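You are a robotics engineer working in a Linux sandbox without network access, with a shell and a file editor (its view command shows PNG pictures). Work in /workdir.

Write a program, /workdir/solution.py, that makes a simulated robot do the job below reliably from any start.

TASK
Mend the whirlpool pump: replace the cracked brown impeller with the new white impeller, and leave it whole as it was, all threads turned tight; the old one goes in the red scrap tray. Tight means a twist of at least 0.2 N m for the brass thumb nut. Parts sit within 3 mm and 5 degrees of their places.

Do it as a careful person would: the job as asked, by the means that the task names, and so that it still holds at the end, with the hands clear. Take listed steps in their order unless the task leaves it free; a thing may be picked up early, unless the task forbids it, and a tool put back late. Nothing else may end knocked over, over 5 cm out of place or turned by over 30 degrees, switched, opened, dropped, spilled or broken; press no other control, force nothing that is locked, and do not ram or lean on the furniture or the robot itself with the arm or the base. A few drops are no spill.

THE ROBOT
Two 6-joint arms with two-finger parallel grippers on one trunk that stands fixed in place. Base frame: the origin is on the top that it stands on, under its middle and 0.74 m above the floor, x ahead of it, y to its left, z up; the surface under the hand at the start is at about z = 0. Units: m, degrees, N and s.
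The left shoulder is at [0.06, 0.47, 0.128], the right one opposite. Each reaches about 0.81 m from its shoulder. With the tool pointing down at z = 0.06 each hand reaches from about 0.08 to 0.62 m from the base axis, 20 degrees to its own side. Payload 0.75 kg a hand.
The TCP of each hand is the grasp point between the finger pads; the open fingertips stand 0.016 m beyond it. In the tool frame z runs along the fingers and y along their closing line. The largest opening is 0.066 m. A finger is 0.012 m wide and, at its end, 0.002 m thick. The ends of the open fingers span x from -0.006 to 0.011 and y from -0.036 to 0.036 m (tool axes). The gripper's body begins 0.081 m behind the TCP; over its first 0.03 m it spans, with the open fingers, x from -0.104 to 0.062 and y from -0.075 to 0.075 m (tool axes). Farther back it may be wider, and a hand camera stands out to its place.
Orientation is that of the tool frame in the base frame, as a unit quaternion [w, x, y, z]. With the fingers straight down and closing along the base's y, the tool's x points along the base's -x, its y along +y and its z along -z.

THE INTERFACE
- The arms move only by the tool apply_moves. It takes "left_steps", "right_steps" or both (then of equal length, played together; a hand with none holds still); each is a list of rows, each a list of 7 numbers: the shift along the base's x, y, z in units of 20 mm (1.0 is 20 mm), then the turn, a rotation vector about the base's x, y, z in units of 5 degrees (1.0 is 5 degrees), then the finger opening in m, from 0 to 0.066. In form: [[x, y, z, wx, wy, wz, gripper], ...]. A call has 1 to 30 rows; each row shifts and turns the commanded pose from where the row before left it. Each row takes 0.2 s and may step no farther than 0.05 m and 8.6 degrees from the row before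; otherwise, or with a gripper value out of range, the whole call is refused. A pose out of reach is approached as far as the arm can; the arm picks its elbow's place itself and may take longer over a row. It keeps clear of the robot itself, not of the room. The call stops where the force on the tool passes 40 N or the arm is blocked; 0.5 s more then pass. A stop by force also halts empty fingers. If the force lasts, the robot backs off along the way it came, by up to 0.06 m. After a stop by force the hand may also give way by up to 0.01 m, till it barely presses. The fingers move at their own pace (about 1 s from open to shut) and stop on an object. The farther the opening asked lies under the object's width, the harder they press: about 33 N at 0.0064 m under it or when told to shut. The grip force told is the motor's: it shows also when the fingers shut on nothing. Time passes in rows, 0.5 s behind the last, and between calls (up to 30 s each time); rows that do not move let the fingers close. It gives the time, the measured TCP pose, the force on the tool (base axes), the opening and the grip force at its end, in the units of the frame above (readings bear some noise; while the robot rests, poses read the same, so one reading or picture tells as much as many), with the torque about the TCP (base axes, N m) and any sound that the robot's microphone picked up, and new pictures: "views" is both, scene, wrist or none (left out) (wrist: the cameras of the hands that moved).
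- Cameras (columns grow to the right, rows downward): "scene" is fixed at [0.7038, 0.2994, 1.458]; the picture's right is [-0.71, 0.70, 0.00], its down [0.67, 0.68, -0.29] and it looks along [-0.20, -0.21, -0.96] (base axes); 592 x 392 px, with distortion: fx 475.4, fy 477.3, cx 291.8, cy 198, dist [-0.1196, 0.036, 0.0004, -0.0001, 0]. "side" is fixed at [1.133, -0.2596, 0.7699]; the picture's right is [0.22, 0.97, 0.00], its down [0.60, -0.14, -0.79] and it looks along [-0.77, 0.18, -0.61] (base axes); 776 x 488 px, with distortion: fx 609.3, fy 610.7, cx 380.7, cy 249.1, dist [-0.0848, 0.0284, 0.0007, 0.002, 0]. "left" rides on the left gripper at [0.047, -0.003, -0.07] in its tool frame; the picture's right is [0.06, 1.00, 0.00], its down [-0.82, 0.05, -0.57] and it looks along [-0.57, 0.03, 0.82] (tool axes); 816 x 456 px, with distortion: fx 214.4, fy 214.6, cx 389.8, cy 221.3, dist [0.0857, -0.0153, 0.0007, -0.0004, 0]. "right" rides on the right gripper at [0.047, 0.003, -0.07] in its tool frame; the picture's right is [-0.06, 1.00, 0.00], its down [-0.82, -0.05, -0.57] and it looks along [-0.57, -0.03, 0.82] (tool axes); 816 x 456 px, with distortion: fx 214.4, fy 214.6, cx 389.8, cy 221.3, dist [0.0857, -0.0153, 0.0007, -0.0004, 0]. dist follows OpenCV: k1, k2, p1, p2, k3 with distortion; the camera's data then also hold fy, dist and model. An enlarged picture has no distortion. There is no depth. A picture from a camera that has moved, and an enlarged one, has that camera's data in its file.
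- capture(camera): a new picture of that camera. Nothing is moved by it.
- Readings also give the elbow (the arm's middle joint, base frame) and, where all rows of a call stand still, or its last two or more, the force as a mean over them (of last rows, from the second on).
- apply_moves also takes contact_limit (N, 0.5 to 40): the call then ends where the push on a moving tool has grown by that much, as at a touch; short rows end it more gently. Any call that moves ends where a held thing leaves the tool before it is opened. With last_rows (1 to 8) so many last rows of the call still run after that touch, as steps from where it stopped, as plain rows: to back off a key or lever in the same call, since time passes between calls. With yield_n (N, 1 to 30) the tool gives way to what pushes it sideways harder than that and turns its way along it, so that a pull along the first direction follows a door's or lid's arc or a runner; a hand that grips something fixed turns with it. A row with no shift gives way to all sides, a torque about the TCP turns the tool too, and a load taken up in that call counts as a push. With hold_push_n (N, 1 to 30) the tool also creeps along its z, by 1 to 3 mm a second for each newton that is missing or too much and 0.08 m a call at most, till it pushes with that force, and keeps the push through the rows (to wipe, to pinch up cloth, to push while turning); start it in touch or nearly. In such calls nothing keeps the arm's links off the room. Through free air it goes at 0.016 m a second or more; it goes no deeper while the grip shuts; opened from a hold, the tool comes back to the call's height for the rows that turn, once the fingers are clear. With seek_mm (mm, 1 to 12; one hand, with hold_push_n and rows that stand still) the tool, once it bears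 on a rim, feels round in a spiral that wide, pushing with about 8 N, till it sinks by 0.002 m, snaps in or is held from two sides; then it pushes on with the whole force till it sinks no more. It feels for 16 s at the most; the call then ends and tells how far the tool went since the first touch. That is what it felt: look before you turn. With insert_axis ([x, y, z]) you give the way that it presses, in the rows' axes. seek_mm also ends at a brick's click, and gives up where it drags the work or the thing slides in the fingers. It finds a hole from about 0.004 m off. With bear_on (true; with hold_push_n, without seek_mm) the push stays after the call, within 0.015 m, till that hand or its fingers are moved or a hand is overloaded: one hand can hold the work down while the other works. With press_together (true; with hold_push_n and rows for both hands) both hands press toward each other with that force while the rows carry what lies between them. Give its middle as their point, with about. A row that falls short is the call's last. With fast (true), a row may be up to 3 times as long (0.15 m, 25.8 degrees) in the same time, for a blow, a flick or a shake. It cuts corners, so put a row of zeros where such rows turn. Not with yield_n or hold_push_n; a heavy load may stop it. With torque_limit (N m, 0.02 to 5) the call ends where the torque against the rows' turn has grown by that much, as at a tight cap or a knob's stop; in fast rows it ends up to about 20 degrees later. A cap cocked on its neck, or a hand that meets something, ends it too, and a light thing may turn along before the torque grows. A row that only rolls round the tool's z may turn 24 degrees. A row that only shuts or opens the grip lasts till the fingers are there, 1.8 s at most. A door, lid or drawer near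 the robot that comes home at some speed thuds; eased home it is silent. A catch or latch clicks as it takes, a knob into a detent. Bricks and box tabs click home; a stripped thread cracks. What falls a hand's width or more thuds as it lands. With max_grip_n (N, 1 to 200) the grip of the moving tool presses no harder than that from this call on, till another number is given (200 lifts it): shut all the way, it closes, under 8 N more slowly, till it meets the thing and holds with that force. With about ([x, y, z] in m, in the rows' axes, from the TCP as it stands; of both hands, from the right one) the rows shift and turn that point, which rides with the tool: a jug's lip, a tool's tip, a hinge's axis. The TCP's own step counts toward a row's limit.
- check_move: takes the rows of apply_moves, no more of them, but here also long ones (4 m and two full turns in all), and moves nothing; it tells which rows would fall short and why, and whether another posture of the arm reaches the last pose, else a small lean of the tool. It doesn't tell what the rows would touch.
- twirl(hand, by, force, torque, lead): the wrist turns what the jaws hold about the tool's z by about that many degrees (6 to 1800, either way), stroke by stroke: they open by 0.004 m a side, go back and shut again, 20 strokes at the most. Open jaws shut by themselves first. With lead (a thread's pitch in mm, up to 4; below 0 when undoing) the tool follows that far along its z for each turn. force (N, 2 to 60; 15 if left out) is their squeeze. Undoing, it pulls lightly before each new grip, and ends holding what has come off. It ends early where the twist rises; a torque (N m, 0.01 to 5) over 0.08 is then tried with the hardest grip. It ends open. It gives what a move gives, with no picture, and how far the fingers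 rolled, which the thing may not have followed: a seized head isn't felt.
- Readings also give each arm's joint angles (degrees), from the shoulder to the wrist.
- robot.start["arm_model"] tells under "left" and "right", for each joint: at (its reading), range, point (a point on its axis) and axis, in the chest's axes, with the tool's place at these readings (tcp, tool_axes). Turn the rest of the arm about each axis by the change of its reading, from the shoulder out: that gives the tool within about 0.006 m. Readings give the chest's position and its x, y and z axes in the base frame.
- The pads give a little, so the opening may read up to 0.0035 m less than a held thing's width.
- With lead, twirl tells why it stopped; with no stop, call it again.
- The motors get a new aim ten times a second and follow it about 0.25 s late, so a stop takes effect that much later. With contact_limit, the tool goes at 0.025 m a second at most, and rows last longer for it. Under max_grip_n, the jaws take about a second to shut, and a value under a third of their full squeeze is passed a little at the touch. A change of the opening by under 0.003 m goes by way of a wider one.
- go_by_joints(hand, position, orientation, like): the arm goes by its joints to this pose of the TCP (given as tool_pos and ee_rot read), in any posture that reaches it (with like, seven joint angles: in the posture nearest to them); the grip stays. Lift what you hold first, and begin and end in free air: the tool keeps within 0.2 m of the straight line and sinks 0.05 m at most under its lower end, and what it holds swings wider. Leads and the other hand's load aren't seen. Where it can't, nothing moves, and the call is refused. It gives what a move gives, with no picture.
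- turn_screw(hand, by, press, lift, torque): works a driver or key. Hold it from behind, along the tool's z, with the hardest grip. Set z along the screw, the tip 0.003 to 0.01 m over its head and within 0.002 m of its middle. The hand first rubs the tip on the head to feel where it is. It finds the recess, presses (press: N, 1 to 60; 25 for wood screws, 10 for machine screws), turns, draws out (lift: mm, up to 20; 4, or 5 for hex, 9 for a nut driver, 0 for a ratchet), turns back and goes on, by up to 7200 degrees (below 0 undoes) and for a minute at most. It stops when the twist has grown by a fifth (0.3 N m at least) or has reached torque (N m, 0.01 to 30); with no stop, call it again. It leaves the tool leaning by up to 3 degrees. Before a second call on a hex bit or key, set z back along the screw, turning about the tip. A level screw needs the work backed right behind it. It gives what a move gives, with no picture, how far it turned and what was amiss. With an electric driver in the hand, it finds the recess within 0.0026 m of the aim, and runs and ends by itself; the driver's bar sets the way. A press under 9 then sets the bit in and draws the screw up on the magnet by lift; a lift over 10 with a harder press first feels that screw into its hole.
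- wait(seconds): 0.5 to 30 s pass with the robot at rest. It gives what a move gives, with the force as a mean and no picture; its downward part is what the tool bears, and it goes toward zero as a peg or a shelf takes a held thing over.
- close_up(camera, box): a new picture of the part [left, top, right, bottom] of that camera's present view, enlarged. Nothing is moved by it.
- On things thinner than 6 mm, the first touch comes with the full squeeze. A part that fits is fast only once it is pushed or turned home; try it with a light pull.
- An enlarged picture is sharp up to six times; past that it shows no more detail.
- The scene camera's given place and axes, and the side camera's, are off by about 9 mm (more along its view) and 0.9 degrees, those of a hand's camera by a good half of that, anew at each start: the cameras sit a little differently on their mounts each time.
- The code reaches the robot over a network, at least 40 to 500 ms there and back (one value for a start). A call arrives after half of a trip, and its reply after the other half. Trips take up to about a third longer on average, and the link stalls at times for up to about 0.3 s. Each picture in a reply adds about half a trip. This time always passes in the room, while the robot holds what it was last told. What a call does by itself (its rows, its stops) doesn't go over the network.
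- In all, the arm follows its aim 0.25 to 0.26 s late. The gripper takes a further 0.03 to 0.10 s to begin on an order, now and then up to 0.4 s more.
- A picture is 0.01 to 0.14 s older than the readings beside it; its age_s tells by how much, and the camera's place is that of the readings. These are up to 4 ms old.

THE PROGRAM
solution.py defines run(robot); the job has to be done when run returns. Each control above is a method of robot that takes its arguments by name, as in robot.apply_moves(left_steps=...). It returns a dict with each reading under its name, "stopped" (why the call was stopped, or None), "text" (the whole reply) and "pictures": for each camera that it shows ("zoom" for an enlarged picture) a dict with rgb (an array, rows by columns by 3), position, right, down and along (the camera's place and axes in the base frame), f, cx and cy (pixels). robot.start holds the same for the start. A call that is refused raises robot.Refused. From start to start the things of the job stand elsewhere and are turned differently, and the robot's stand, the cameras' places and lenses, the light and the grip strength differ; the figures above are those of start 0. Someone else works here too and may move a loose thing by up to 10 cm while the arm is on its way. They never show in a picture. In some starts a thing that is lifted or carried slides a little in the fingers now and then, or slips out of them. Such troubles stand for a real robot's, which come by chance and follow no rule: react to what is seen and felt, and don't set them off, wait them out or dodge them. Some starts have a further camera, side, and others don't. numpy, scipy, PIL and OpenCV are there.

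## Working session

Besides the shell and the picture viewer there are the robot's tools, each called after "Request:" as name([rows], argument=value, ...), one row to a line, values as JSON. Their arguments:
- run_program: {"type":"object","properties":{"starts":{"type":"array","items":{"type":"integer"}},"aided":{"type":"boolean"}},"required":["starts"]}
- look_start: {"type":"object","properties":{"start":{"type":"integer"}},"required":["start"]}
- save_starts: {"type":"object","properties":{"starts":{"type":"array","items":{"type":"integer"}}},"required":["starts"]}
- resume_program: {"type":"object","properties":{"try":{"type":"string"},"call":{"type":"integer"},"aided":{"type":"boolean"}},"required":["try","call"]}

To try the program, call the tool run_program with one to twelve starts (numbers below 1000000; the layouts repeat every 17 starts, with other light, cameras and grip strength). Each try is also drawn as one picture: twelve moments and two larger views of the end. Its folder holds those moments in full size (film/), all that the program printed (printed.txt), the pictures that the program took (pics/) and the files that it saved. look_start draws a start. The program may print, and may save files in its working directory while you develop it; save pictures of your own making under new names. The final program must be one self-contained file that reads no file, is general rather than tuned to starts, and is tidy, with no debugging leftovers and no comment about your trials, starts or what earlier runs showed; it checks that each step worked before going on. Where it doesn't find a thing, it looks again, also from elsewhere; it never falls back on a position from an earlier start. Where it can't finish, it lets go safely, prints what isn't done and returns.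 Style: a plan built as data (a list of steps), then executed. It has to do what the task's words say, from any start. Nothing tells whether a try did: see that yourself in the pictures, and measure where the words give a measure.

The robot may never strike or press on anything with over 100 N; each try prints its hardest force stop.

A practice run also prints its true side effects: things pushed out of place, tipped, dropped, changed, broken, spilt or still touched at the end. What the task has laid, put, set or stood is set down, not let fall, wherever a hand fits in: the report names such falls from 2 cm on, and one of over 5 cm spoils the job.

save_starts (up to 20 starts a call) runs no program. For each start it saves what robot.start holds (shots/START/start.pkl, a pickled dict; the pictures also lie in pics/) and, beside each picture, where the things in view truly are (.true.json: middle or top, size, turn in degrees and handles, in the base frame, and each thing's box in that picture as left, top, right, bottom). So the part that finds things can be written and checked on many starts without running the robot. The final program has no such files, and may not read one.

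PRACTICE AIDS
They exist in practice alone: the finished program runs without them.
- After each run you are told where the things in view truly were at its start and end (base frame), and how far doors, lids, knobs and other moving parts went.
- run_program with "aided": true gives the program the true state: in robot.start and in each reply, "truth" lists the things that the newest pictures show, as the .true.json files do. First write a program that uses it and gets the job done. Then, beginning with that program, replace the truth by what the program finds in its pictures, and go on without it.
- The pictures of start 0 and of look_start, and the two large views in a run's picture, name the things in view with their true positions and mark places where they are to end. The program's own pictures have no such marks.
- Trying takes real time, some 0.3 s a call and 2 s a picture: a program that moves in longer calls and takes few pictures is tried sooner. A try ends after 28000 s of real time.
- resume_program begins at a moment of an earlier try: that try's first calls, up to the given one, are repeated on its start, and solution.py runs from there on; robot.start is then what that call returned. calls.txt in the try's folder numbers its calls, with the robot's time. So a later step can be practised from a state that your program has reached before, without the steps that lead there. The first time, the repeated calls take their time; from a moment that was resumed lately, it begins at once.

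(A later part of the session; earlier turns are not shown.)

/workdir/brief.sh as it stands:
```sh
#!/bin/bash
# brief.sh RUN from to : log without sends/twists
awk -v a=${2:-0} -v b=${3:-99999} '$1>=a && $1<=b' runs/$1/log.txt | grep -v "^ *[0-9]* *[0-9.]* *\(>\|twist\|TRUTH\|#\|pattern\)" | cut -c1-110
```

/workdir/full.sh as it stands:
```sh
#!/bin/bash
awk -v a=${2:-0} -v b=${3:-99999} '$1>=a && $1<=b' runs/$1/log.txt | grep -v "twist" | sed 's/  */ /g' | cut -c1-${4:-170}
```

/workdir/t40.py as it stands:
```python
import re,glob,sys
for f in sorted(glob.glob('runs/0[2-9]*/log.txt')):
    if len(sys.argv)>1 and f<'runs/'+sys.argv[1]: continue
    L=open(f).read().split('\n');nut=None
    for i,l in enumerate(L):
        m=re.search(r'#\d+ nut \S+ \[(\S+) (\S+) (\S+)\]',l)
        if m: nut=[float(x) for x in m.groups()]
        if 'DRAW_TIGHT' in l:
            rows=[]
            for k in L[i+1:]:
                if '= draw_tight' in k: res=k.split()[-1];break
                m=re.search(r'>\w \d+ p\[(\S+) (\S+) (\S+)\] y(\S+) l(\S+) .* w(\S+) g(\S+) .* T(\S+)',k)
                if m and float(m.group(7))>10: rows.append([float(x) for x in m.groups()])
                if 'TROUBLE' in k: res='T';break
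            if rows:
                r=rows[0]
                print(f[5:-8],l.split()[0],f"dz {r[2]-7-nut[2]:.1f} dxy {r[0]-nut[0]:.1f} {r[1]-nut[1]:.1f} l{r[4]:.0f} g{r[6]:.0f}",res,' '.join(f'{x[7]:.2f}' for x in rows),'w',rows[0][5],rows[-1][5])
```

```bash
cd /workdir; ./full.sh 038_start178 140 275 190 | grep -v "^[0-9 .]*#.*pump" | sed 's/\] \[.*\] w/] w/' | cut -c1-135
```

```text
 140 263.7 >r 3 p[226.7 -28.7 183.3] y-15 l-0 lag[-2.4 0.1 -6.5] w38.3 g0 F[4.1, 12.1, 4.5] T-0.01 
 141 265.2 >r 3 p[227.4 -29.3 186.9] y51 l-1 lag[-3.1 -0.4 -7.7] w38.3 g0 F[1.7, 4.7, -0.1] T-0.01 
 142 266.6 >r 4 p[228.6 -29.4 187.1] y52 l-1 lag[-3.4 -0.9 -5.3] w38.3 g0 F[-0.8, -0.9, -0.6] T-0.02 
 143 268.9 >r 8 p[229.6 -30.1 187.3] y87 l0 lag[-2.4 -1.6 -5.1] w25.7 g33 F[-3.0, -9.6, -1.2] T-0.03 
 144 270.7 >r 3 p[231.6 -28.8 183.6] y32 l-0 lag[-1.2 -0.7 -6.0] w37.6 g0 F[4.8, 12.4, 4.1] T0.02 
 145 272.2 >r 3 p[230.1 -29.3 180.9] y-24 l-0 lag[-0.8 -0.9 -6.5] w37.6 g0 F[0.4, 2.0, -1.1] T-0.00 
 146 273.8 >r 3 p[228.7 -30.5 184.5] y-80 l1 lag[-1.0 -2.0 -2.5] w37.6 g0 F[-4.2, -11.8, -5.3] T-0.02 
 147 275.3 >r 4 p[229.0 -29.5 186.4] y-80 l0 lag[-1.1 -2.4 -0.4] w37.6 g0 F[-4.2, -12.0, -4.1] T0.01 
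 148 279.4 >r 16 p[229.3 -29.4 186.4] y-136 l1 lag[-0.8 -2.3 -0.0] w26.1 g33 F[-4.5, -12.5, 0.2] T-0.06 
 149 281.2 >r 3 p[226.6 -28.3 185.2] y-196 l1 lag[-3.0 -0.3 -1.9] w38.3 g0 F[1.2, 3.8, 3.0] T-0.01 
 150 282.7 >r 3 p[229.1 -27.8 185.3] y-257 l0 lag[-2.5 0.6 -5.1] w38.3 g0 F[3.9, 10.8, 3.2] T-0.01 
 151 284.5 >r 3 p[230.5 -28.3 182.5] y42 l-1 lag[-0.6 -0.2 -8.6] w38.3 g0 F[6.9, 16.5, 3.7] T0.01 
 152 286.0 >r 3 p[229.6 -27.7 179.8] y-19 l-0 lag[-0.3 -0.6 -10.0] w38.3 g0 F[4.9, 12.4, 1.5] T0.00 
 153 287.6 >r 3 p[228.6 -29.7 182.1] y-80 l1 lag[-1.8 -2.4 -5.8] w38.3 g0 F[-1.8, -6.8, -4.6] T0.01 
 154 287.6 TRUTH nut 227 -28 161 y162 t0
 155 287.6 #30 nut 0.85 [229.4 -29.0 144.9] y166.8 ax(-0.7,0.1)
 155 287.6 = gauge 0.006629
 156 292.9 >r 16 p[229.4 -29.3 182.9] y-136 l1 lag[-1.0 -2.0 -0.8] w25.2 g33 F[-4.8, -13.9, -0.8] T-0.05 
 157 294.6 >r 3 p[228.3 -30.0 183.0] y-196 l1 lag[-3.4 -1.0 -4.2] w38.2 g0 F[-0.7, -1.1, -0.3] T-0.01 
 158 296.2 >r 3 p[228.6 -28.5 185.7] y-257 l0 lag[-2.8 0.7 -7.5] w38.2 g0 F[4.5, 13.5, 4.6] T-0.03 
 159 297.8 >r 3 p[229.4 -28.9 186.0] y42 l-1 lag[-1.1 0.2 -10.1] w38.2 g0 F[6.7, 17.0, 3.6] T0.05 
 160 299.4 >r 3 p[228.9 -28.5 186.5] y-19 l-0 lag[-0.9 -0.9 -7.9] w38.2 g0 F[-1.1, -4.4, -4.8] T0.01 
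 161 300.9 >r 3 p[230.2 -29.4 186.9] y-80 l1 lag[-0.8 -2.8 -2.6] w38.2 g0 F[-4.4, -9.6, -4.7] T-0.00 
 162 300.9 TRUTH nut 227 -28 162 y110 t0
 163 300.9 #31 nut 0.86 [229.7 -29.2 145.9] y166.8 ax(-0.7,0.3)
 163 300.9 = gauge 0.007599
 164 306.4 >r 16 p[229.5 -28.9 187.2] y-136 l1 lag[-1.5 -2.3 -0.7] w26.0 g33 F[-3.4, -7.8, -0.4] T-0.05 
 165 308.2 >r 3 p[230.2 -28.1 186.5] y-196 l1 lag[-2.6 0.2 -2.0] w38.2 g0 F[2.6, 7.5, 4.7] T0.02 
 166 309.9 >r 3 p[228.8 -29.3 181.2] y-257 l-0 lag[-2.9 0.9 -11.0] w38.2 g0 F[5.6, 14.8, 2.4] T-0.00 
 167 311.6 >r 3 p[230.0 -29.0 187.0] y42 l-1 lag[-0.8 0.3 -10.4] w38.2 g0 F[4.6, 11.3, 1.2] T0.00 
 168 313.1 >r 3 p[229.0 -27.4 185.8] y-19 l-0 lag[-0.4 0.2 -7.3] w38.2 g0 F[3.1, 9.2, 1.0] T-0.00 
 169 314.7 >r 3 p[228.9 -29.0 183.5] y-80 l1 lag[-1.4 -1.5 -5.0] w38.2 g0 F[-0.3, -0.2, -0.9] T0.00 
 170 314.7 TRUTH nut 227 -28 163 y53 t0 | impe 301 -52 155 y-178 t0
 171 314.7 #32 nut 0.86 [229.5 -29.0 146.7] y166.8 ax(-0.7,0.3)
 171 314.7 = gauge 0.00847
 172 320.2 >r 16 p[229.8 -29.1 185.1] y-136 l1 lag[-0.5 -1.6 -1.3] w25.2 g34 F[4.0, 9.3, 6.6] T-0.03 
 173 322.0 >r 3 p[229.1 -29.9 188.8] y-196 l1 lag[-3.4 -1.3 -3.2] w37.9 g0 F[0.3, 2.5, 1.4] T-0.02 
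 174 323.5 >r 3 p[229.3 -29.5 188.6] y-257 l-0 lag[-2.7 -0.1 -6.3] w37.9 g0 F[4.7, 11.2, 4.2] T0.01 
 175 325.1 >r 3 p[230.5 -29.5 186.1] y42 l-1 lag[-0.0 0.0 -10.3] w37.9 g0 F[4.4, 13.8, 1.8] T0.00 
 176 326.6 >r 3 p[228.4 -28.4 186.1] y-19 l-0 lag[-0.7 -0.2 -9.3] w37.9 g0 F[5.1, 15.1, 3.0] T0.03 
 177 328.3 >r 3 p[228.8 -29.2 187.6] y-80 l1 lag[-2.0 -2.0 -3.7] w37.9 g0 F[-3.9, -8.9, -4.9] T0.03 
 178 328.3 TRUTH nut 227 -28 164 y1 t0 | tray 516 -247 7 y135 t0
 179 328.3 #33 nut 0.85 [229.8 -28.7 147.7] y166.8 ax(-1.0,0.3)
 179 328.3 = gauge 0.009429
 180 334.1 >r 16 p[229.4 -29.5 188.4] y-136 l1 lag[-1.4 -2.3 2.8] w25.9 g33 F[-2.2, -4.3, 4.0] T-0.05 
 181 335.9 >r 3 p[229.9 -28.1 188.6] y-196 l1 lag[-2.8 -1.4 -1.5] w37.8 g0 F[-3.2, -9.0, -2.6] T-0.02 
 182 337.5 >r 3 p[229.0 -28.2 187.3] y-257 l-0 lag[-2.3 0.2 -7.0] w37.8 g0 F[5.6, 13.4, 4.1] T0.01 
 183 339.1 >r 3 p[229.9 -29.0 187.8] y42 l-1 lag[-0.6 -0.0 -10.3] w37.8 g0 F[7.1, 18.2, 3.7] T0.00 
 184 340.6 >r 3 p[229.0 -27.9 187.1] y-19 l-0 lag[-0.9 -0.3 -9.3] w37.8 g0 F[6.7, 16.6, 4.7] T-0.03 
 185 342.2 >r 3 p[229.1 -28.2 187.6] y-80 l1 lag[-2.2 -1.5 -4.1] w37.8 g0 F[-3.3, -7.8, -3.4] T-0.00 
 186 342.2 TRUTH nut 227 -28 164 y-58 t0 | tray 104 150 15 y154 t0
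 187 342.2 #34 nut 0.89 [229.7 -29.2 148.3] y166.8 ax(-0.8,0.3)
 187 342.2 = gauge 0.01009
 188 347.9 >r 16 p[230.6 -28.7 187.8] y-136 l1 lag[-0.7 -2.0 2.5] w25.1 g33 F[1.9, 3.2, 9.6] T-0.03 
 189 349.7 >r 3 p[230.0 -28.9 187.7] y-196 l1 lag[-2.6 -1.3 -2.5] w37.8 g0 F[-4.0, -6.3, -3.7] T0.01 
 190 351.2 >r 3 p[228.6 -28.5 188.7] y-257 l-0 lag[-2.7 0.3 -7.0] w37.8 g0 F[4.1, 12.3, 3.2] T-0.00 
 191 352.8 >r 3 p[229.6 -29.9 189.4] y42 l-1 lag[-1.3 -0.2 -9.6] w37.8 g0 F[7.3, 17.6, 4.4] T-0.03 
 192 354.4 >r 3 p[229.0 -29.0 189.8] y-19 l-0 lag[-1.5 -0.8 -7.1] w37.8 g0 F[-1.2, -4.5, -5.5] T0.00 
 193 355.9 >r 3 p[229.5 -28.9 190.8] y-80 l0 lag[-2.1 -1.7 -0.7] w37.8 g0 F[-3.4, -7.6, -3.0] T0.01 
 194 355.9 TRUTH cove 301 -51 167 y-178 t0 | nut 227 -28 165 y-108 t0
 195 355.9 #35 nut 0.87 [229.5 -29.2 149.2] y166.8 ax(-0.7,0.4)
 195 355.9 = gauge 0.0109
 196 361.8 >r 16 p[229.5 -28.8 190.4] y-136 l1 lag[-2.1 -1.6 3.5] w25.7 g32 F[-0.2, -1.2, 8.7] T-0.03 
 197 363.5 >r 3 p[229.1 -28.5 189.7] y-196 l1 lag[-3.4 -0.8 -0.9] w37.9 g0 F[-5.1, -13.8, -5.0] T0.01 
 198 365.0 >r 3 p[228.9 -28.6 189.2] y-257 l-0 lag[-3.0 0.3 -5.8] w37.9 g0 F[2.8, 8.9, 3.1] T0.01 
 199 366.6 >r 3 p[230.1 -28.8 187.1] y42 l-1 lag[-0.9 0.4 -10.4] w37.9 g0 F[4.7, 13.4, 1.6] T-0.00 
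 200 368.2 >r 3 p[229.5 -29.0 186.6] y-19 l-0 lag[-0.5 -0.6 -9.7] w37.9 g0 F[4.6, 9.1, 0.4] T0.00 
 201 369.8 >r 3 p[229.7 -28.5 190.5] y-80 l0 lag[-1.2 -1.1 -1.6] w37.9 g0 F[-4.7, -12.4, -5.2] T-0.01 
 202 369.8 TRUTH moto 301 -52 81 y-178 t0 | nut 226 -28 166 y-166 t0
 203 369.8 #36 nut 0.87 [229.6 -28.9 149.9] y166.8 ax(-0.9,0.3)
 203 369.8 = gauge 0.01164
 204 374.4 >r 11 p[230.2 -29.7 190.2] y-236 l1 lag[-0.7 -2.3 0.8] w25.1 g33 F[-4.3, -14.3, -0.7] T-0.04 
 205 376.2 >r 3 p[229.3 -29.8 193.3] y56 l-1 lag[-1.1 -0.6 -7.5] w38.3 g0 F[5.6, 14.7, 4.4] T-0.02 
 206 377.8 >r 3 p[227.9 -28.7 190.9] y-12 l-1 lag[-1.5 -0.9 -6.2] w38.3 g0 F[1.2, 2.3, -1.2] T0.02 
 207 379.3 >r 3 p[229.3 -29.2 189.9] y-80 l0 lag[-1.9 -1.9 -1.0] w38.3 g0 F[-4.5, -14.1, -5.7] T0.01 
 208 379.3 TRUTH impe 486 -253 20 y-139 t0 | nut 227 -28 166 y44 t0
 209 379.3 #37 nut 0.89 [229.5 -28.9 150.0] y166.8 ax(-0.8,0.4)
 209 379.3 = gauge 0.0117
 210 381.8 >r 1 p[229.3 -28.9 189.9] y-80 l0 lag[-1.9 -1.6 -1.0] w46.2 g0 F[-1.6, -7.2, -1.9] T0.00 
 211 383.4 >r 5 p[229.2 -29.3 237.7] y-81 l0 lag[-2.0 -2.0 -1.2] w46.2 g0 F[-5.6, -14.5, -7.7] T0.01 
 211 383.4 PICK second nut
 211 383.4 = best_grip (2.838 right [0.0 0.0 7.0] y0.0 ax(0.0,0.0) DOWN)
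 212 393.2 >r 17 p[228.4 -27.1 225.1] y9 l-1 lag[-0.7 1.6 -9.9] w46.2 g0 F[7.8, 19.4, 7.0] T-0.03 
 213 393.2 TRUTH nut 115 -154 19 y32 t0 | nut 373 -22 160 y-178 t0
 213 393.2 #39 nut 0.86 [229.6 -29.6 150.4] y166.5 ax(-0.5,0.5)
 213 393.2 = see_pump [73.5 -26.9 12.7] y-20.0 ax(0.4,0.2)
 214 399.0 >r 7 p[229.4 -28.6 217.1] y9 l-0 lag[-3.6 0.1 1.0] w46.2 g0 F[1.2, 2.8, 4.5] T-0.00 
 216 399.0 #40 nut 0.84 [229.6 -29.0 150.3] y166.5 ax(-0.7,-0.1)
 217 400.2 >r 2 p[229.4 -28.7 195.8] y9 l-1 lag[-3.6 -0.0 -2.4] w46.2 g0 F[3.9, 8.6, 3.8] T-0.00 
 218 401.0 >r 1 p[229.3 -28.2 186.4] y9 l-1 lag[-3.7 0.5 -3.3] w46.2 g0 F[3.5, 10.2, 3.2] T-0.03 
 220 401.0 #41 nut 0.83 [229.5 -28.5 150.2] y166.5 ax(-0.5,-0.2)
 221 402.5 >r 1 p[229.2 -28.6 186.1] y9 l-0 lag[-3.8 0.1 -3.6] w25.0 g33 F[-2.0, -4.5, 0.0] T0.02 
 222 403.2 >r 1 p[229.1 -29.6 190.4] y9 l-1 lag[-3.9 -0.9 -5.3] w25.0 g33 F[-3.1, -10.2, -5.4] T0.02 
 223 404.0 >r 1 p[229.3 -29.3 197.9] y9 l-0 lag[-3.7 -0.6 -3.8] w26.0 g0 F[-3.8, -10.6, -5.5] T-0.03 
 224 404.0 TRUTH nut 227 -28 166 y40 t0
 225 404.0 #42 nut 0.29 [228.9 -28.6 161.7] y9.1 ax(0.6,-0.0)
 225 404.0 #43 nut 0.82 [230.0 -29.2 149.3] y9.1 ax(-0.8,-0.1)
 225 404.0 = see_pump [72.7 -26.7 11.3] y-177.8 ax(0.6,-0.2)
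 226 408.4 >r 2 p[229.2 -29.4 197.9] y9 l-0 lag[-3.8 -0.7 8.2] w25.1 g32 F[2.8, 7.5, 15.3] T0.01 
 226 408.4 LET_GO right
 227 409.7 >r 2 p[229.1 -29.6 197.5] y9 l-0 lag[-3.5 -0.2 0.7] w45.7 g0 F[-0.1, 1.8, 3.0] T-0.05 
 228 411.3 >r 5 p[230.0 -29.6 243.5] y9 l-0 lag[-2.6 -0.2 -1.3] w45.7 g0 F[-6.1, -15.2, -7.4] T0.05 
 228 411.3 !!TROUBLE the second nut does not come off
 228 411.3 RECOVER
 229 412.2 >r 1 p[230.1 -29.6 243.5] y9 l-0 lag[-2.5 -0.2 -1.3] w61.1 g0 F[0.0, 2.0, 2.7] T0.01 
 230 413.8 >r 5 p[228.4 -33.8 286.8] y9 l-1 lag[-2.2 0.9 -3.0] w61.1 g0 F[-3.7, -13.2, -10.5] T0.02 
 230 413.8 UNSCREW second nut
 230 413.8 SET_ROUND second nut 1
 230 413.8 = stance (right [0.0 0.0 7.0] y0.0 ax(0.0,0.0) DOWN -150 155)
 231 421.3 >r 15 p[228.6 -26.9 223.3] y-81 l3 lag[-1.0 2.2 -11.0] w46.0 g0 F[7.1, 20.0, 7.0] T0.01 
 232 421.3 #46 nut 0.85 [229.4 -28.6 150.0] y166.6 ax(-0.4,-0.3)
 232 421.3 = see_pump [73.0 -26.3 12.1] y-20.0 ax(0.3,-0.4)
 233 427.4 >r 7 p[228.5 -28.7 218.9] y-81 l0 lag[-4.0 0.4 3.0] w46.0 g0 F[0.4, 0.7, 2.8] T0.00 
 235 427.4 #47 nut 0.84 [229.7 -29.5 150.3] y166.6 ax(-0.5,0.5)
 236 428.7 >r 2 p[228.6 -28.1 195.6] y-81 l1 lag[-3.9 1.0 -1.3] w46.0 g0 F[2.6, 7.3, 4.4] T0.01 
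 237 429.4 >r 1 p[228.6 -28.1 186.4] y-81 l1 lag[-3.9 1.0 -2.2] w46.0 g0 F[1.9, 7.9, 4.3] T0.05 
 239 429.4 #48 nut 0.86 [229.5 -29.3 150.2] y166.6 ax(-0.5,0.6)
 240 432.8 >r 16 p[213.5 -29.8 185.3] y58 l-1 lag[0.0 0.0 0.0] w0.0 g23 F[-1.0, -4.8, -1.9] T-0.01 stopped in row 10 (right hand): the 
 240 432.8 !!TROUBLE the right arm was stopped in row 10 (right hand): the held thing left the tool; the commanded pose is now the meas
 240 432.8 RECOVER
 241 434.1 >r 1 p[213.2 -29.0 185.1] y58 l-1 lag[-0.3 0.8 -0.2] w44.6 g0 F[1.4, 5.3, 2.6] T-0.00 
 242 435.7 >r 5 p[212.6 -29.1 232.1] y58 l-0 lag[-0.9 0.7 1.8] w44.6 g0 F[-4.6, -12.9, -6.9] T-0.01 
 242 435.7 UNSCREW second nut
 242 435.7 SET_ROUND second nut 1
 242 435.7 = stance (right [0.0 0.0 7.0] y0.0 ax(0.0,0.0) DOWN -150 155)
 243 445.8 >r 24 p[228.7 -24.3 227.0] y-80 l3 lag[-0.5 4.7 -8.2] w45.7 g0 F[7.5, 20.7, 7.1] T-0.00 
 244 445.8 TRUTH moto 295 -43 81 y176 t0 | cove 295 -42 167 y176 t0 | nut 370 -22 160 y176 t0 | nut 224 -11 166 y35 t0 | impe 295 -43 1
 244 445.8 #50 nut 0.89 [225.5 -12.3 150.7] y160.0 ax(0.2,0.6)
 244 445.8 = see_pump [73.4 -26.5 12.4] y-20.0 ax(-0.2,-0.5)
 245 452.0 >r 7 p[226.0 -10.8 220.6] y-81 l1 lag[-3.5 1.4 5.2] w45.7 g0 F[-0.5, 0.8, 5.5] T-0.01 
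 246 454.0 >r 7 p[226.5 -10.8 216.5] y-81 l-0 lag[-2.7 2.5 3.9] w45.7 g0 F[0.9, 2.2, 4.9] T-0.00 
 247 454.0 TRUTH tray 104 150 15 y154 t0 | tray 516 -247 7 y135 t0
 248 454.0 #51 nut 0.81 [227.1 -11.7 150.4] y160.0 ax(-0.5,0.3)
 249 455.3 >r 2 p[226.2 -11.2 191.6] y-81 l1 lag[-3.0 2.1 -3.5] w45.7 g0 F[3.2, 11.9, 5.7] T0.01 
 250 456.2 >r 1 p[226.2 -11.0 186.6] y-81 l1 lag[-3.0 2.3 -4.3] w45.7 g0 F[4.3, 13.3, 4.2] T0.06 
 252 456.2 #52 nut 0.79 [226.7 -11.5 151.0] y160.0 ax(-0.5,0.4)
 253 458.1 >r 4 p[225.4 -11.0 190.9] y-81 l1 lag[-0.9 0.5 -0.8] w37.6 g0 F[-0.9, -3.1, -1.0] T-0.00 
 254 460.6 >r 16 p[206.2 -5.8 188.0] y8 l-0 lag[0.0 0.0 0.0] w0.1 g26 F[-3.7, -12.0, -5.3] T-0.03 stopped in row 8 (right hand): the he
 254 460.6 !!TROUBLE the right arm was stopped in row 8 (right hand): the held thing left the tool; the commanded pose is now the measu
 254 460.6 RECOVER
 255 462.0 >r 1 p[206.6 -5.4 189.6] y7 l-0 lag[0.4 0.4 1.6] w44.3 g0 F[-0.5, -2.4, -0.2] T0.01 
 256 463.5 >r 5 p[207.0 -5.0 235.5] y7 l-0 lag[0.8 0.8 2.5] w44.3 g0 F[-4.2, -16.8, -7.7] T0.03 
 256 463.5 UNSCREW second nut
 256 463.5 SET_ROUND second nut 1
 256 463.5 = stance (right [0.0 0.0 7.0] y0.0 ax(0.0,0.0) DOWN -160 150)
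 257 474.3 >r 19 p[226.3 -7.4 226.5] y-90 l3 lag[-0.1 3.9 -9.5] w46.5 g0 F[7.3, 23.3, 8.6] T-0.02 
 258 474.3 TRUTH nut 370 -21 160 y176 t0 | nut 224 -10 166 y-33 t0
 258 474.3 #54 nut 0.89 [226.2 -11.4 150.1] y159.5 ax(-0.1,0.4)
 258 474.3 = see_pump [73.3 -26.2 12.0] y-20.0 ax(-0.0,-0.4)
 259 480.4 >r 7 p[227.4 -11.9 218.1] y-91 l-1 lag[-1.6 1.0 5.4] w46.5 g0 F[-1.0, 0.5, 4.8] T-0.01 
 260 482.5 >r 7 p[226.5 -10.3 217.4] y-90 l-0 lag[-1.7 2.0 5.3] w46.5 g0 F[0.7, 1.6, 4.6] T0.01 
 262 482.5 #55 nut 0.85 [226.8 -11.3 149.9] y159.5 ax(-0.5,0.2)
 263 483.9 >r 2 p[227.4 -9.9 193.1] y-90 l0 lag[-0.8 2.4 -0.7] w46.5 g0 F[3.3, 10.2, 3.9] T0.01 
 264 484.6 >r 1 p[227.4 -9.9 185.5] y-90 l1 lag[-0.8 2.4 -2.1] w46.5 g0 F[4.8, 12.4, 3.8] T-0.03 
 266 484.6 #56 nut 0.87 [226.7 -11.2 149.9] y159.5 ax(-0.3,0.3)
 267 486.5 >r 4 p[227.9 -10.3 188.2] y-90 l1 lag[1.4 0.8 -2.0] w38.2 g0 F[-3.4, -9.6, -4.4] T0.00 
 268 487.8 >r 4 p[227.6 -10.5 187.9] y-90 l1 lag[2.3 1.1 -3.6] w38.2 g0 F[-1.5, -3.8, -3.8] T-0.02 
 269 491.8 >r 16 p[227.8 -10.8 188.9] y-141 l1 lag[2.5 0.8 0.9] w25.6 g33 F[1.4, 2.8, 3.1] T0.02 
 270 493.6 >r 3 p[226.7 -10.5 197.7] y-202 l2 lag[0.9 0.8 1.7] w37.6 g0 F[-3.5, -5.6, -1.0] T-0.01 
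 271 495.1 >r 3 p[227.3 -9.0 191.0] y-264 l0 lag[0.8 2.3 -3.8] w37.6 g0 F[3.9, 11.1, 4.0] T-0.01 
 272 496.7 >r 3 p[227.8 -10.1 188.7] y34 l-1 lag[2.1 2.4 -8.8] w37.6 g0 F[5.3, 14.4, 2.2] T0.03 
 273 498.3 >r 3 p[227.3 -10.6 188.6] y-28 l-1 lag[3.0 2.0 -8.2] w37.6 g0 F[5.7, 12.1, 1.5] T0.00 
 274 499.9 >r 3 p[225.9 -11.9 189.4] y-90 l1 lag[2.0 0.5 -2.7] w37.6 g0 F[-1.0, -3.4, -2.8] T0.03 
 275 499.9 TRUTH nut 224 -10 166 y-80 t0
```

```bash
cd /workdir; for r in 172 181 182; do grep -E "^ *[0-9]+ +[0-9.]+ +(LAY_ASIDE|SCRAP|FIT_|SCREW_ON|WITHDRAW|UNSCREW|TIGHTEN|SLIP_ON|PICK|= stance|= draw|!!)" runs/038_start$r/log.txt | awk '{printf "%s:%s %s %s %s| ", $1,int($2),$3,($3=="="?$4:""),($4=="stance"?$(NF-1) $NF:($4=="draw_tight"?$5:""))}'; echo; echo; done; python3 t40.py 038 2>/dev/null | cut -c1-200 | head -30
```

```text
0:0 WITHDRAW  | 8:27 WITHDRAW  | 10:43 UNSCREW  | 10:43 = stance -160160)| 98:226 PICK  | 125:273 UNSCREW  | 125:273 = stance -160160)| 204:443 PICK  | 234:493 UNSCREW  | 234:493 = stance -130160)| 327:686 PICK  | 358:743 PICK  | 385:810 PICK  | 416:880 SLIP_ON  | 416:880 PICK  | 450:943 SLIP_ON  | 450:943 PICK  | 477:1005 PICK  | 502:1065 PICK  | 526:1124 PICK  | 552:1188 PICK  | 577:1251 PICK  | 630:1353 SLIP_ON  | 630:1353 PICK  | 669:1420 TIGHTEN  | 669:1420 = stance -160160)| 762:1584 = draw_tight True| 765:1588 SLIP_ON  | 765:1588 PICK  | 797:1644 TIGHTEN  | 797:1644 = stance -160160)| 918:1846 = draw_tight True| 921:1849 SLIP_ON  | 921:1849 PICK  | 975:1947 TIGHTEN  | 975:1947 = stance -130160)| 1102:2160 = draw_tight True| 

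0:0 WITHDRAW  | 8:26 WITHDRAW  | 10:41 UNSCREW  | 10:41 = stance -150155)| 93:197 PICK  | 122:240 UNSCREW  | 122:240 = stance -105160)| 204:382 PICK  | 234:424 UNSCREW  | 234:424 = stance -160140)| 323:600 PICK  | 353:646 PICK  | 380:710 PICK  | 411:774 SLIP_ON  | 411:774 PICK  | 441:833 SLIP_ON  | 441:833 PICK  | 488:930 SLIP_ON  | 488:930 PICK  | 521:985 TIGHTEN  | 521:985 = stance -145160)| 621:1143 = draw_tight True| 624:1145 SLIP_ON  | 624:1145 PICK  | 670:1215 TIGHTEN  | 670:1215 = stance -105160)| 771:1366 = draw_tight True| 774:1369 SLIP_ON  | 774:1369 PICK  | 809:1425 TIGHTEN  | 809:1425 = stance -160130)| 924:1590 = draw_tight True| 

0:0 WITHDRAW  | 8:27 WITHDRAW  | 10:46 UNSCREW  | 10:46 = stance -115160)| 99:237 PICK  | 128:291 UNSCREW  | 128:291 = stance -160160)| 210:467 PICK  | 240:523 UNSCREW  | 240:523 = stance -160160)| 326:722 PICK  | 354:773 PICK  | 381:851 PICK  | 412:927 SLIP_ON  | 412:927 PICK  | 445:993 SLIP_ON  | 445:993 PICK  | 484:1093 SLIP_ON  | 484:1093 PICK  | 705:1474 !!TROUBLE  | 706:1476 SLIP_ON  | 780:1579 TIGHTEN  | 780:1579 = stance -160140)| 890:1791 = draw_tight True| 893:1795 SLIP_ON  | 893:1795 PICK  | 933:1880 TIGHTEN  | 933:1880 = stance -160160)| 1053:2096 = draw_tight True| 1056:2099 SLIP_ON  | 1056:2099 PICK  | 1070:2136 !!TROUBLE  | 1072:2140 SLIP_ON  | 1072:2140 PICK  | 1121:2225 TIGHTEN  | 1121:2225 = stance -160160)| 1226:2418 = draw_tight True| 

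038_start172 747 dz 32.2 dxy 0.3 -0.1 l-0 g33 True -0.05 0.24 0.32 0.25 0.17 0.06 0.15 0.22 0.36 0.35 0.42 w 26.4 25.1
038_start172 902 dz 33.3 dxy -1.3 0.3 l-1 g33 True 0.04 0.18 0.25 0.31 0.26 0.25 0.10 0.16 0.18 0.24 0.30 0.34 0.39 w 26.3 25.2
038_start172 1086 dz 32.9 dxy 0.4 -1.5 l2 g33 True 0.01 0.23 0.24 0.24 0.08 0.15 0.21 0.27 0.33 0.36 0.37 0.45 w 26.1 24.9
038_start178 698 dz 30.9 dxy -0.2 -1.2 l-1 g34 True -0.02 0.27 0.31 0.21 0.15 0.11 0.17 0.33 0.34 0.38 0.43 w 26.0 25.2
038_start178 853 dz 36.5 dxy 0.4 -0.9 l1 g33 True -0.02 0.30 0.28 0.18 0.20 0.12 0.10 0.29 0.40 w 26.3 25.2
038_start178 1007 dz 32.0 dxy -0.7 -1.2 l11 g33 True -0.03 0.14 0.29 0.36 0.45 w 25.3 24.9
038_start181 608 dz 34.5 dxy -0.7 0.8 l-1 g33 True -0.03 0.13 0.13 0.19 0.25 0.32 0.30 0.30 0.35 0.43 w 25.7 25.0
038_start181 757 dz 35.6 dxy -0.5 0.7 l-0 g33 True -0.05 0.32 0.32 0.06 0.18 0.14 0.23 0.29 0.33 0.40 w 26.1 25.2
038_start181 915 dz 34.9 dxy 0.8 -0.5 l-1 g33 True -0.03 0.30 0.33 0.37 0.50 w 25.5 25.5
038_start182 874 dz 36.6 dxy 0.2 -0.4 l-1 g33 True 0.01 0.33 0.36 0.36 0.31 0.23 0.18 0.07 0.19 0.27 0.35 0.41 w 26.4 25.0
038_start182 1039 dz 31.7 dxy 0.5 -0.9 l-2 g33 True -0.04 0.36 0.30 0.26 0.15 0.13 0.23 0.29 0.37 0.46 w 26.2 25.1
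038_start182 1212 dz 35.0 dxy -0.8 0.3 l-1 g33 True 0.01 0.36 0.27 0.10 0.16 0.17 0.23 0.34 0.31 0.41 w 26.1 25.1
```

```bash
cd /workdir; ./brief.sh 038_start172 440 632 | cut -c1-100 | head -70; echo; ./full.sh 038_start182 484 560 190 | sed 's/\] \[.*\] w/] w/' | cut -c1-150
```

```text
 447  939.8  = see_pump [0.1 -0.1 4.9] y179.5 ax(-0.5,0.2)
 447  939.8  LET_GO left
 449  943.9 CHECK_SEAT white impeller
 450  943.9  = see_pump [0.2 -0.2 4.8] y-179.8 ax(0.1,-0.2)
 450  943.9 SLIP_ON cover 0.021 0 8 0.0018
 450  943.9  PICK cover
 450  943.9   = best_grip (4.231 left [0.8 0.9 6.9] y-129.5 ax(-6.3,-7.7) DOWN)
 450  943.9   PREVIEW left cover [0.8 0.9 6.9] y-129.5 ax(-6.3,-7.7) DOWN
 466  987.3  SET_ASIDE left
 466  987.3   PUT_DOWN left
 474 1002.0    LET_GO left
 477 1005.4  PICK cover
 477 1005.4   = best_grip (4.228 left [0.8 0.9 6.9] y-129.4 ax(-6.3,-7.7) DOWN)
 477 1005.4   PREVIEW left cover [0.8 0.9 6.9] y-129.4 ax(-6.3,-7.7) DOWN
 490 1046.9  SET_ASIDE left
 490 1046.9   PUT_DOWN left
 499 1061.6    LET_GO left
 502 1065.2  PICK cover
 502 1065.2   = best_grip (4.231 left [0.8 0.9 6.9] y-129.5 ax(-6.3,-7.7) DOWN)
 502 1065.2   PREVIEW left cover [0.8 0.9 6.9] y-129.5 ax(-6.3,-7.7) DOWN
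 515 1107.3  SET_ASIDE left
 515 1107.3   PUT_DOWN left
 523 1121.0    LET_GO left
 526 1124.4  PICK cover
 526 1124.4   = best_grip (4.237 left [0.8 0.9 6.9] y-129.4 ax(-6.3,-7.7) DOWN)
 526 1124.4   PREVIEW left cover [0.8 0.9 6.9] y-129.4 ax(-6.3,-7.7) DOWN
 540 1168.3  SET_ASIDE left
 540 1168.3   PUT_DOWN left
 549 1184.5    LET_GO left
 552 1188.1  PICK cover
 552 1188.1   = best_grip (4.241 left [0.8 0.9 6.9] y-129.3 ax(-6.3,-7.7) DOWN)
 552 1188.1   PREVIEW left cover [0.8 0.9 6.9] y-129.3 ax(-6.3,-7.7) DOWN
 566 1232.8  SET_ASIDE left
 566 1232.8   PUT_DOWN left
 574 1248.1    LET_GO left
 577 1251.5  PICK cover
 577 1251.5   = best_grip (4.24 left [0.8 0.9 6.9] y-129.2 ax(-6.3,-7.7) DOWN)
 577 1251.5   PREVIEW left cover [0.8 0.9 6.9] y-129.2 ax(-6.3,-7.7) DOWN
 594 1306.9  = see_pump [-1.8 -5.9 48.9] y-0.3 ax(-1.6,-0.0)
 594 1306.9  ALIGN cover [0.0 0.0 27.0] y0.0 ax(0.0,0.0) 0.0009
 597 1312.2   = see_pump [0.3 -0.0 27.9] y0.1 ax(0.0,0.2)
 599 1313.7  = see_pump [0.0 0.2 26.5] y0.1 ax(-0.1,0.2)
 600 1315.7  ALIGN cover [0.0 0.0 27.0] y1.8 ax(0.0,0.0) 0.0009
 602 1317.9   = see_pump [-0.3 -0.1 29.6] y1.8 ax(0.2,0.1)
 606 1321.4  = see_pump [-0.8 0.6 20.8] y1.8 ax(-0.1,-0.1)
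 607 1323.5  ALIGN cover [0.0 0.0 27.0] y-1.8 ax(0.0,0.0) 0.0009
 612 1332.9   = see_pump [-1.0 -0.1 26.1] y-1.8 ax(0.2,-0.1)
 615 1338.2   = see_pump [-0.1 -0.2 28.9] y-1.8 ax(0.2,0.0)
 627 1349.4  = see_pump [-0.7 0.5 -0.1] y-0.8 ax(-0.1,0.1)
 627 1349.4  LET_GO left
 629 1353.3 CHECK_SEAT cover
 630 1353.3  = see_pump [-0.1 0.0 0.1] y0.0 ax(0.1,-0.1)
 630 1353.3 SLIP_ON first nut 0.021 0.012 8 0.0009
 630 1353.3  PICK first nut
 630 1353.3   = best_grip (1.323 right [0.0 0.0 7.0] y0.0 ax(0.0,0.0) DOWN)

 484 1093.6 TRUTH impe 176 -8 155 y105 t0
 484 1093.6 #116 pump9 0.76 [183.0 -17.8 136.5] y-76.4 ax(0.1,0.3)
 484 1093.6 #117 cov 0.80 [183.1 -17.7 136.9] y-76.4 ax(-0.2,0.2)
 484 1093.6 = see_pump [-0.1 0.1 0.4] y0.0 ax(0.1,-0.3)
 484 1093.6 SLIP_ON first nut 0.021 0.012 8 0.0009
 484 1093.6 PICK first nut
 484 1093.6 = best_grip (4.17 right [0.0 0.0 7.0] y0.0 ax(0.0,0.0) DOWN)
 485 1107.5 >r 21 p[414.6 -151.8 90.3] y41 l0 lag[-2.5 0.1 5.5] w45.9 g0 F[1.8, 2.4, 4.8] T-0.04 
 486 1107.5 TRUTH impe 208 -225 20 y-83 t0
 487 1107.5 #118 nut 0.83 [417.2 -152.1 1.8] y59.8 ax(-0.0,0.6)
 488 1112.7 >r 7 p[416.1 -151.5 70.3] y42 l1 lag[-4.7 0.8 4.6] w45.9 g0 F[-2.2, -0.6, 3.0] T-0.04 
 489 1115.2 >r 7 p[417.2 -152.1 69.0] y42 l0 lag[-4.2 0.4 4.2] w45.9 g0 F[1.0, 0.4, 3.4] T-0.03 
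 490 1115.2 TRUTH nut 415 -266 19 y109 t0
 491 1115.2 #119 nut 0.85 [416.9 -151.6 1.8] y59.8 ax(-0.3,0.2)
 492 1117.9 >r 2 p[418.2 -152.2 52.6] y42 l1 lag[-3.2 0.3 5.9] w45.9 g0 F[1.6, 1.3, 4.8] T0.02 
 493 1119.2 >r 2 p[418.0 -152.1 38.4] y42 l1 lag[-3.4 0.4 5.4] w45.9 g0 F[1.7, 1.3, 4.1] T0.02 
 494 1119.2 TRUTH moto 176 -8 81 y-76 t0
 495 1119.2 #120 nut 0.82 [416.8 -151.6 2.2] y59.8 ax(-0.4,-0.3)
 496 1121.9 >r 1 p[417.8 -152.6 37.0] y42 l1 lag[-3.6 -0.1 4.0] w24.9 g33 F[-6.5, -5.9, 1.7] T0.07 
 497 1123.8 >r 5 p[414.7 -156.1 66.7] y42 l-2 lag[-6.7 -3.6 -14.3] w24.9 g33 F[0.7, 0.8, -7.5] T0.02 
 498 1123.8 TRUTH nut 412 -150 50 y152 t2
 498 1123.8 #121 nut 0.86 [413.5 -156.7 31.0] y41.6 ax(1.7,0.2)
 499 1135.3 >r 28 p[252.5 -4.6 223.5] y-197 l0 lag[-3.2 0.9 0.2] w24.9 g32 F[-6.9, -14.4, -5.9] T-0.05 
 500 1135.3 TRUTH nut 248 6 205 y-87 t3
 500 1135.3 #122 nut 0.88 [252.2 -6.0 187.9] y163.5 ax(1.3,2.6)
 500 1135.3 #123 pump9 0.71 [180.4 -17.8 136.7] y-76.2 ax(-0.4,0.0)
 500 1135.3 = see_pump [5.9 72.8 50.8] y-120.3 ax(-2.1,2.2)
 500 1135.3 ALIGN first nut [0.0 78.0 27.0] y-120.0 ax(-0.0,0.0) 0.00045
 501 1140.7 >r 7 p[255.7 1.7 192.1] y-196 l-1 lag[-3.6 1.5 -3.5] w24.9 g33 F[5.8, 15.1, 6.7] T0.04 
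 502 1143.2 >r 7 p[254.2 0.5 205.3] y-196 l-1 lag[-4.5 1.3 2.1] w24.9 g33 F[2.6, 6.1, 4.9] T-0.01 
 503 1145.5 >r 7 p[254.9 0.4 199.2] y-196 l-0 lag[-4.7 1.0 1.5] w24.9 g33 F[1.2, 5.5, 4.5] T0.07 
 504 1145.5 TRUTH nut 251 11 178 y-87 t4 | leaf 426 373 133 y-88 t0
 505 1145.5 #124 nut 0.56 [256.2 0.1 162.7] y163.9 ax(-0.4,-0.3)
 505 1145.5 #125 nut 0.82 [256.8 0.7 160.4] y163.9 ax(-3.0,-0.1)
 505 1145.5 #126 pump9 0.72 [180.5 -16.1 136.9] y-76.5 ax(0.1,-0.5)
 505 1145.5 = see_pump [1.3 78.1 23.4] y-119.6 ax(-1.1,-2.9)
 506 1152.0 >r 7 p[258.3 0.1 203.1] y-196 l3 lag[-2.9 -0.2 2.0] w24.9 g32 F[-4.3, -9.5, -3.6] T-0.03 
 507 1154.6 >r 7 p[256.3 2.0 198.7] y-196 l3 lag[-3.9 1.0 -2.2] w24.9 g33 F[3.7, 10.3, 5.8] T0.01 
 508 1157.1 >r 7 p[256.3 1.6 206.9] y-197 l2 lag[-4.3 1.2 1.8] w24.9 g33 F[-6.4, -11.4, -5.0] T-0.05 
 509 1159.4 >r 7 p[257.1 0.7 204.3] y-197 l3 lag[-3.8 0.5 3.3] w24.9 g33 F[1.7, 3.8, 5.1] T0.01 
 510 1159.4 TRUTH nut 252 12 182 y-88 t1 | tray 217 -238 15 y-82 t0
 511 1159.4 #127 nut 0.89 [256.9 0.9 165.4] y163.5 ax(0.0,-0.0)
 511 1159.4 #128 pump9 0.72 [180.6 -16.9 137.5] y-76.3 ax(-0.1,-0.1)
 511 1159.4 = see_pump [0.8 78.4 27.9] y-120.2 ax(-0.0,0.1)
 512 1163.4 >r 7 p[256.8 1.2 203.0] y-196 l3 lag[-3.7 0.7 2.3] w24.9 g33 F[-2.8, -4.9, -0.1] T-0.04 
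 513 1163.4 TRUTH nut 252 12 181 y-87 t1 | tray 222 369 7 y-98 t0
 514 1163.4 #129 nut 0.90 [256.7 1.5 164.1] y163.8 ax(-0.1,-0.2)
 514 1163.4 #130 pump9 0.71 [180.4 -16.9 137.5] y-76.1 ax(-0.0,-0.0)
 514 1163.4 = see_pump [0.4 78.5 26.5] y-120.1 ax(0.1,-0.1)
 515 1167.5 >r 7 p[256.4 1.7 203.8] y-196 l3 lag[-3.7 0.8 2.8] w24.9 g33 F[-2.1, -4.1, 0.2] T-0.04 
 516 1167.5 TRUTH nut 252 13 179 y-88 t2
 517 1167.5 #131 nut 0.88 [256.7 1.9 162.8] y163.8 ax(-1.0,0.0)
 517 1167.5 #132 pump9 0.71 [180.4 -16.7 138.1] y-76.2 ax(0.0,-0.0)
 517 1167.5 = see_pump [0.1 78.5 24.6] y-120.0 ax(-0.3,-1.0)
 518 1170.1 >r 1 p[256.5 1.5 200.7] y-196 l3 lag[-3.6 0.6 2.2] w24.9 g33 F[3.0, 6.1, 5.6] T-0.02 
 519 1171.2 >r 1 p[256.3 1.7 198.2] y-196 l3 lag[-3.8 0.8 2.2] w24.9 g33 F[8.0, 17.4, 14.7] T-0.02 
 520 1171.2 TRUTH cove 176 -7 167 y-76 t0 | nut 252 12 174 y-88 t2
 521 1171.2 #133 nut 0.89 [256.5 1.6 157.0] y163.8 ax(-1.0,0.5)
 521 1171.2 #134 pump9 0.67 [180.9 -16.8 137.7] y-76.3 ax(-0.0,0.0)
 521 1171.2 = see_pump [0.1 77.8 19.3] y-119.9 ax(-0.7,-0.8)
 522 1174.5 >r 4 p[255.5 -2.1 223.6] y-196 l3 lag[-2.4 1.8 -4.2] w24.9 g33 F[0.2, 1.5, -1.4] T0.01 
 522 1174.5 ALIGN first nut [0.0 78.0 27.0] y-119.1 ax(-0.0,0.0) 0.00045
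 523 1176.8 >r 7 p[256.2 0.7 201.5] y-196 l4 lag[-4.7 0.0 -1.8] w24.9 g33 F[-5.8, -12.4, -5.8] T0.01 
 524 1179.4 >r 7 p[258.3 0.7 208.5] y-195 l4 lag[-3.6 -0.7 0.8] w24.9 g33 F[-7.5, -15.5, -7.7] T-0.03 
 525 1181.9 >r 7 p[256.3 1.8 204.7] y-196 l4 lag[-4.6 -0.3 -0.5] w24.9 g33 F[-10.1, -21.4, -9.8] T-0.01 
 526 1184.4 >r 7 p[257.1 3.2 206.1] y-195 l4 lag[-4.3 1.3 0.2] w24.9 g34 F[3.0, 7.6, 5.1] T-0.00 
 527 1184.4 TRUTH impe 176 -8 155 y105 t0 | nut 252 14 181 y-87 t1 | nut 67 194 19 y110 t0
 528 1184.4 #135 nut 0.87 [256.6 3.8 164.9] y164.7 ax(-0.1,-0.5)
 528 1184.4 #136 pump9 0.68 [180.6 -16.9 137.9] y-76.1 ax(0.2,0.2)
 528 1184.4 = see_pump [-1.8 78.7 27.3] y-119.2 ax(0.6,-0.4)
 529 1188.5 >r 7 p[256.6 1.9 208.3] y-195 l4 lag[-4.7 0.7 2.7] w24.9 g33 F[-1.9, -3.8, 0.1] T-0.01 
 530 1188.5 TRUTH moto 176 -8 81 y-76 t0 | nut 252 13 184 y-87 t1 | nut 415 -266 19 y109 t0 | impe 208 -225 20 y-83 t0
 531 1188.5 #137 nut 0.88 [256.3 2.5 167.1] y164.7 ax(-0.3,-0.5)
 531 1188.5 #138 pump9 0.72 [180.8 -16.8 137.6] y-76.2 ax(-0.1,-0.1)
 531 1188.5 = see_pump [-0.8 78.0 29.3] y-119.1 ax(0.3,-0.2)
 532 1192.6 >r 7 p[257.5 1.7 204.8] y-195 l4 lag[-4.1 1.0 1.4] w24.9 g33 F[-1.9, -3.0, 0.7] T-0.01 
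 533 1195.2 >r 7 p[256.5 0.2 206.0] y-195 l4 lag[-4.8 -0.3 1.9] w24.9 g33 F[0.3, 0.1, 2.5] T-0.04 
 534 1197.7 >r 7 p[257.5 1.8 206.5] y-195 l4 lag[-4.0 0.6 2.4] w24.9 g33 F[0.3, 0.7, 3.3] T-0.01 
 535 1200.2 >r 7 p[257.0 1.0 205.8] y-195 l4 lag[-4.2 0.0 2.0] w24.9 g33 F[-3.2, -5.7, 0.5] T0.03 
 536 1200.2 TRUTH leaf 426 373 133 y-88 t0
 537 1200.2 #139 nut 0.89 [256.4 1.1 164.6] y164.7 ax(0.1,0.2)
 537 1200.2 #140 pump9 0.72 [180.8 -17.2 137.8] y-76.1 ax(-0.0,0.0)
 537 1200.2 = see_pump [0.4 77.9 26.7] y-119.2 ax(-0.2,0.1)
 538 1202.8 >r 1 p[257.3 1.6 200.2] y-195 l4 lag[-3.9 0.6 -1.1] w24.9 g33 F[4.2, 10.2, 5.2] T0.06 
 539 1203.9 >r 1 p[257.4 1.9 198.8] y-195 l4 lag[-3.8 0.9 -0.0] w24.9 g33 F[7.8, 18.6, 13.5] T-0.06 
 540 1203.9 TRUTH nut 252 13 174 y-87 t1
 541 1203.9 #141 nut 0.89 [256.8 1.8 157.6] y164.7 ax(0.1,0.4)
 541 1203.9 #142 pump9 0.70 [180.9 -16.9 137.7] y-76.2 ax(-0.1,-0.1)
 541 1203.9 = see_pump [-0.1 78.2 19.7] y-119.1 ax(-0.5,0.3)
 542 1207.3 >r 4 p[255.1 -5.2 218.2] y-195 l4 lag[-2.4 1.7 -11.9] w24.9 g33 F[0.1, 1.3, -6.1] T0.01 
 542 1207.3 ALIGN first nut [0.0 78.0 27.0] y-120.9 ax(-0.0,0.0) 0.00045
 543 1209.7 >r 7 p[257.2 1.9 201.6] y-197 l4 lag[-4.1 0.8 -2.4] w24.9 g33 F[-2.3, -6.1, -4.0] T0.06 
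 544 1212.3 >r 7 p[256.5 1.3 206.9] y-197 l4 lag[-4.6 0.7 -1.6] w24.9 g33 F[-9.5, -20.8, -9.7] T0.00 
 545 1214.8 >r 7 p[256.9 1.4 208.0] y-197 l4 lag[-4.5 0.8 -0.0] w24.9 g33 F[-6.4, -15.3, -6.4] T0.00 
 546 1214.8 TRUTH nut 252 12 183 y-89 t1 | tray 217 -238 15 y-82 t0
 547 1214.8 #143 nut 0.87 [256.3 1.9 166.8] y163.0 ax(0.1,-0.3)
 547 1214.8 #144 pump9 0.72 [180.5 -16.6 138.5] y-76.0 ax(0.2,0.1)
 547 1214.8 = see_pump [0.3 77.9 28.6] y-121.0 ax(0.4,-0.2)
 548 1217.5 >r 1 p[257.1 1.5 204.6] y-197 l4 lag[-4.3 0.9 -0.9] w24.9 g33 F[4.0, 8.9, 5.5] T-0.02 
 549 1217.5 TRUTH nut 252 13 180 y-89 t1 | tray 222 369 7 y-98 t0
 550 1217.5 #145 nut 0.88 [256.6 1.9 163.4] y162.8 ax(-0.1,-0.2)
 550 1217.5 #146 pump9 0.71 [180.6 -17.2 137.5] y-76.1 ax(-0.1,0.2)
 550 1217.5 = see_pump [-0.2 78.4 25.9] y-121.0 ax(0.4,-0.1)
 551 1220.7 >r 3 p[255.4 -3.7 228.1] y-197 l4 lag[-3.5 1.2 -2.5] w24.9 g33 F[-8.9, -18.7, -9.5] T-0.03 
 551 1220.7 ALIGN first nut [-0.5 77.2 27.0] y-120.0 ax(-0.0,0.0) 0.00045
 552 1223.0 >r 7 p[257.1 1.2 205.8] y-196 l4 lag[-3.3 0.3 -0.7] w24.9 g33 F[3.1, 7.1, 4.8] T-0.03 
 553 1225.5 >r 7 p[255.6 1.6 205.9] y-196 l4 lag[-4.1 0.3 -0.6] w24.9 g33 F[-9.3, -19.2, -9.2] T-0.02 
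 554 1225.5 TRUTH cove 176 -7 167 y-76 t0 | nut 250 13 181 y-88 t1
 555 1225.5 #147 nut 0.88 [255.1 1.9 164.7] y163.9 ax(0.0,0.0)
 555 1225.5 #148 pump9 0.70 [180.9 -16.9 137.9] y-76.1 ax(0.1,-0.1)
 555 1225.5 = see_pump [-0.5 76.5 26.8] y-120.0 ax(-0.2,0.0)
 556 1229.6 >r 7 p[254.5 2.3 205.6] y-196 l4 lag[-5.8 1.0 -1.1] w24.9 g33 F[-7.5, -17.7, -7.8] T0.04 
 557 1232.1 >r 7 p[256.6 2.9 204.4] y-196 l4 lag[-4.8 2.0 -2.6] w24.9 g33 F[2.1, 3.8, 2.1] T0.01 
 558 1234.7 >r 7 p[256.8 1.8 209.1] y-196 l4 lag[-4.4 1.7 1.0] w24.9 g33 F[-2.5, -3.6, 0.8] T0.02 
 559 1237.2 >r 7 p[257.2 1.2 206.1] y-196 l4 lag[-3.5 1.2 1.0] w24.9 g33 F[-3.3, -6.5, -1.8] T0.00 
 560 1237.2 TRUTH impe 176 -8 155 y105 t0 | nut 252 12 181 y-88 t1
```

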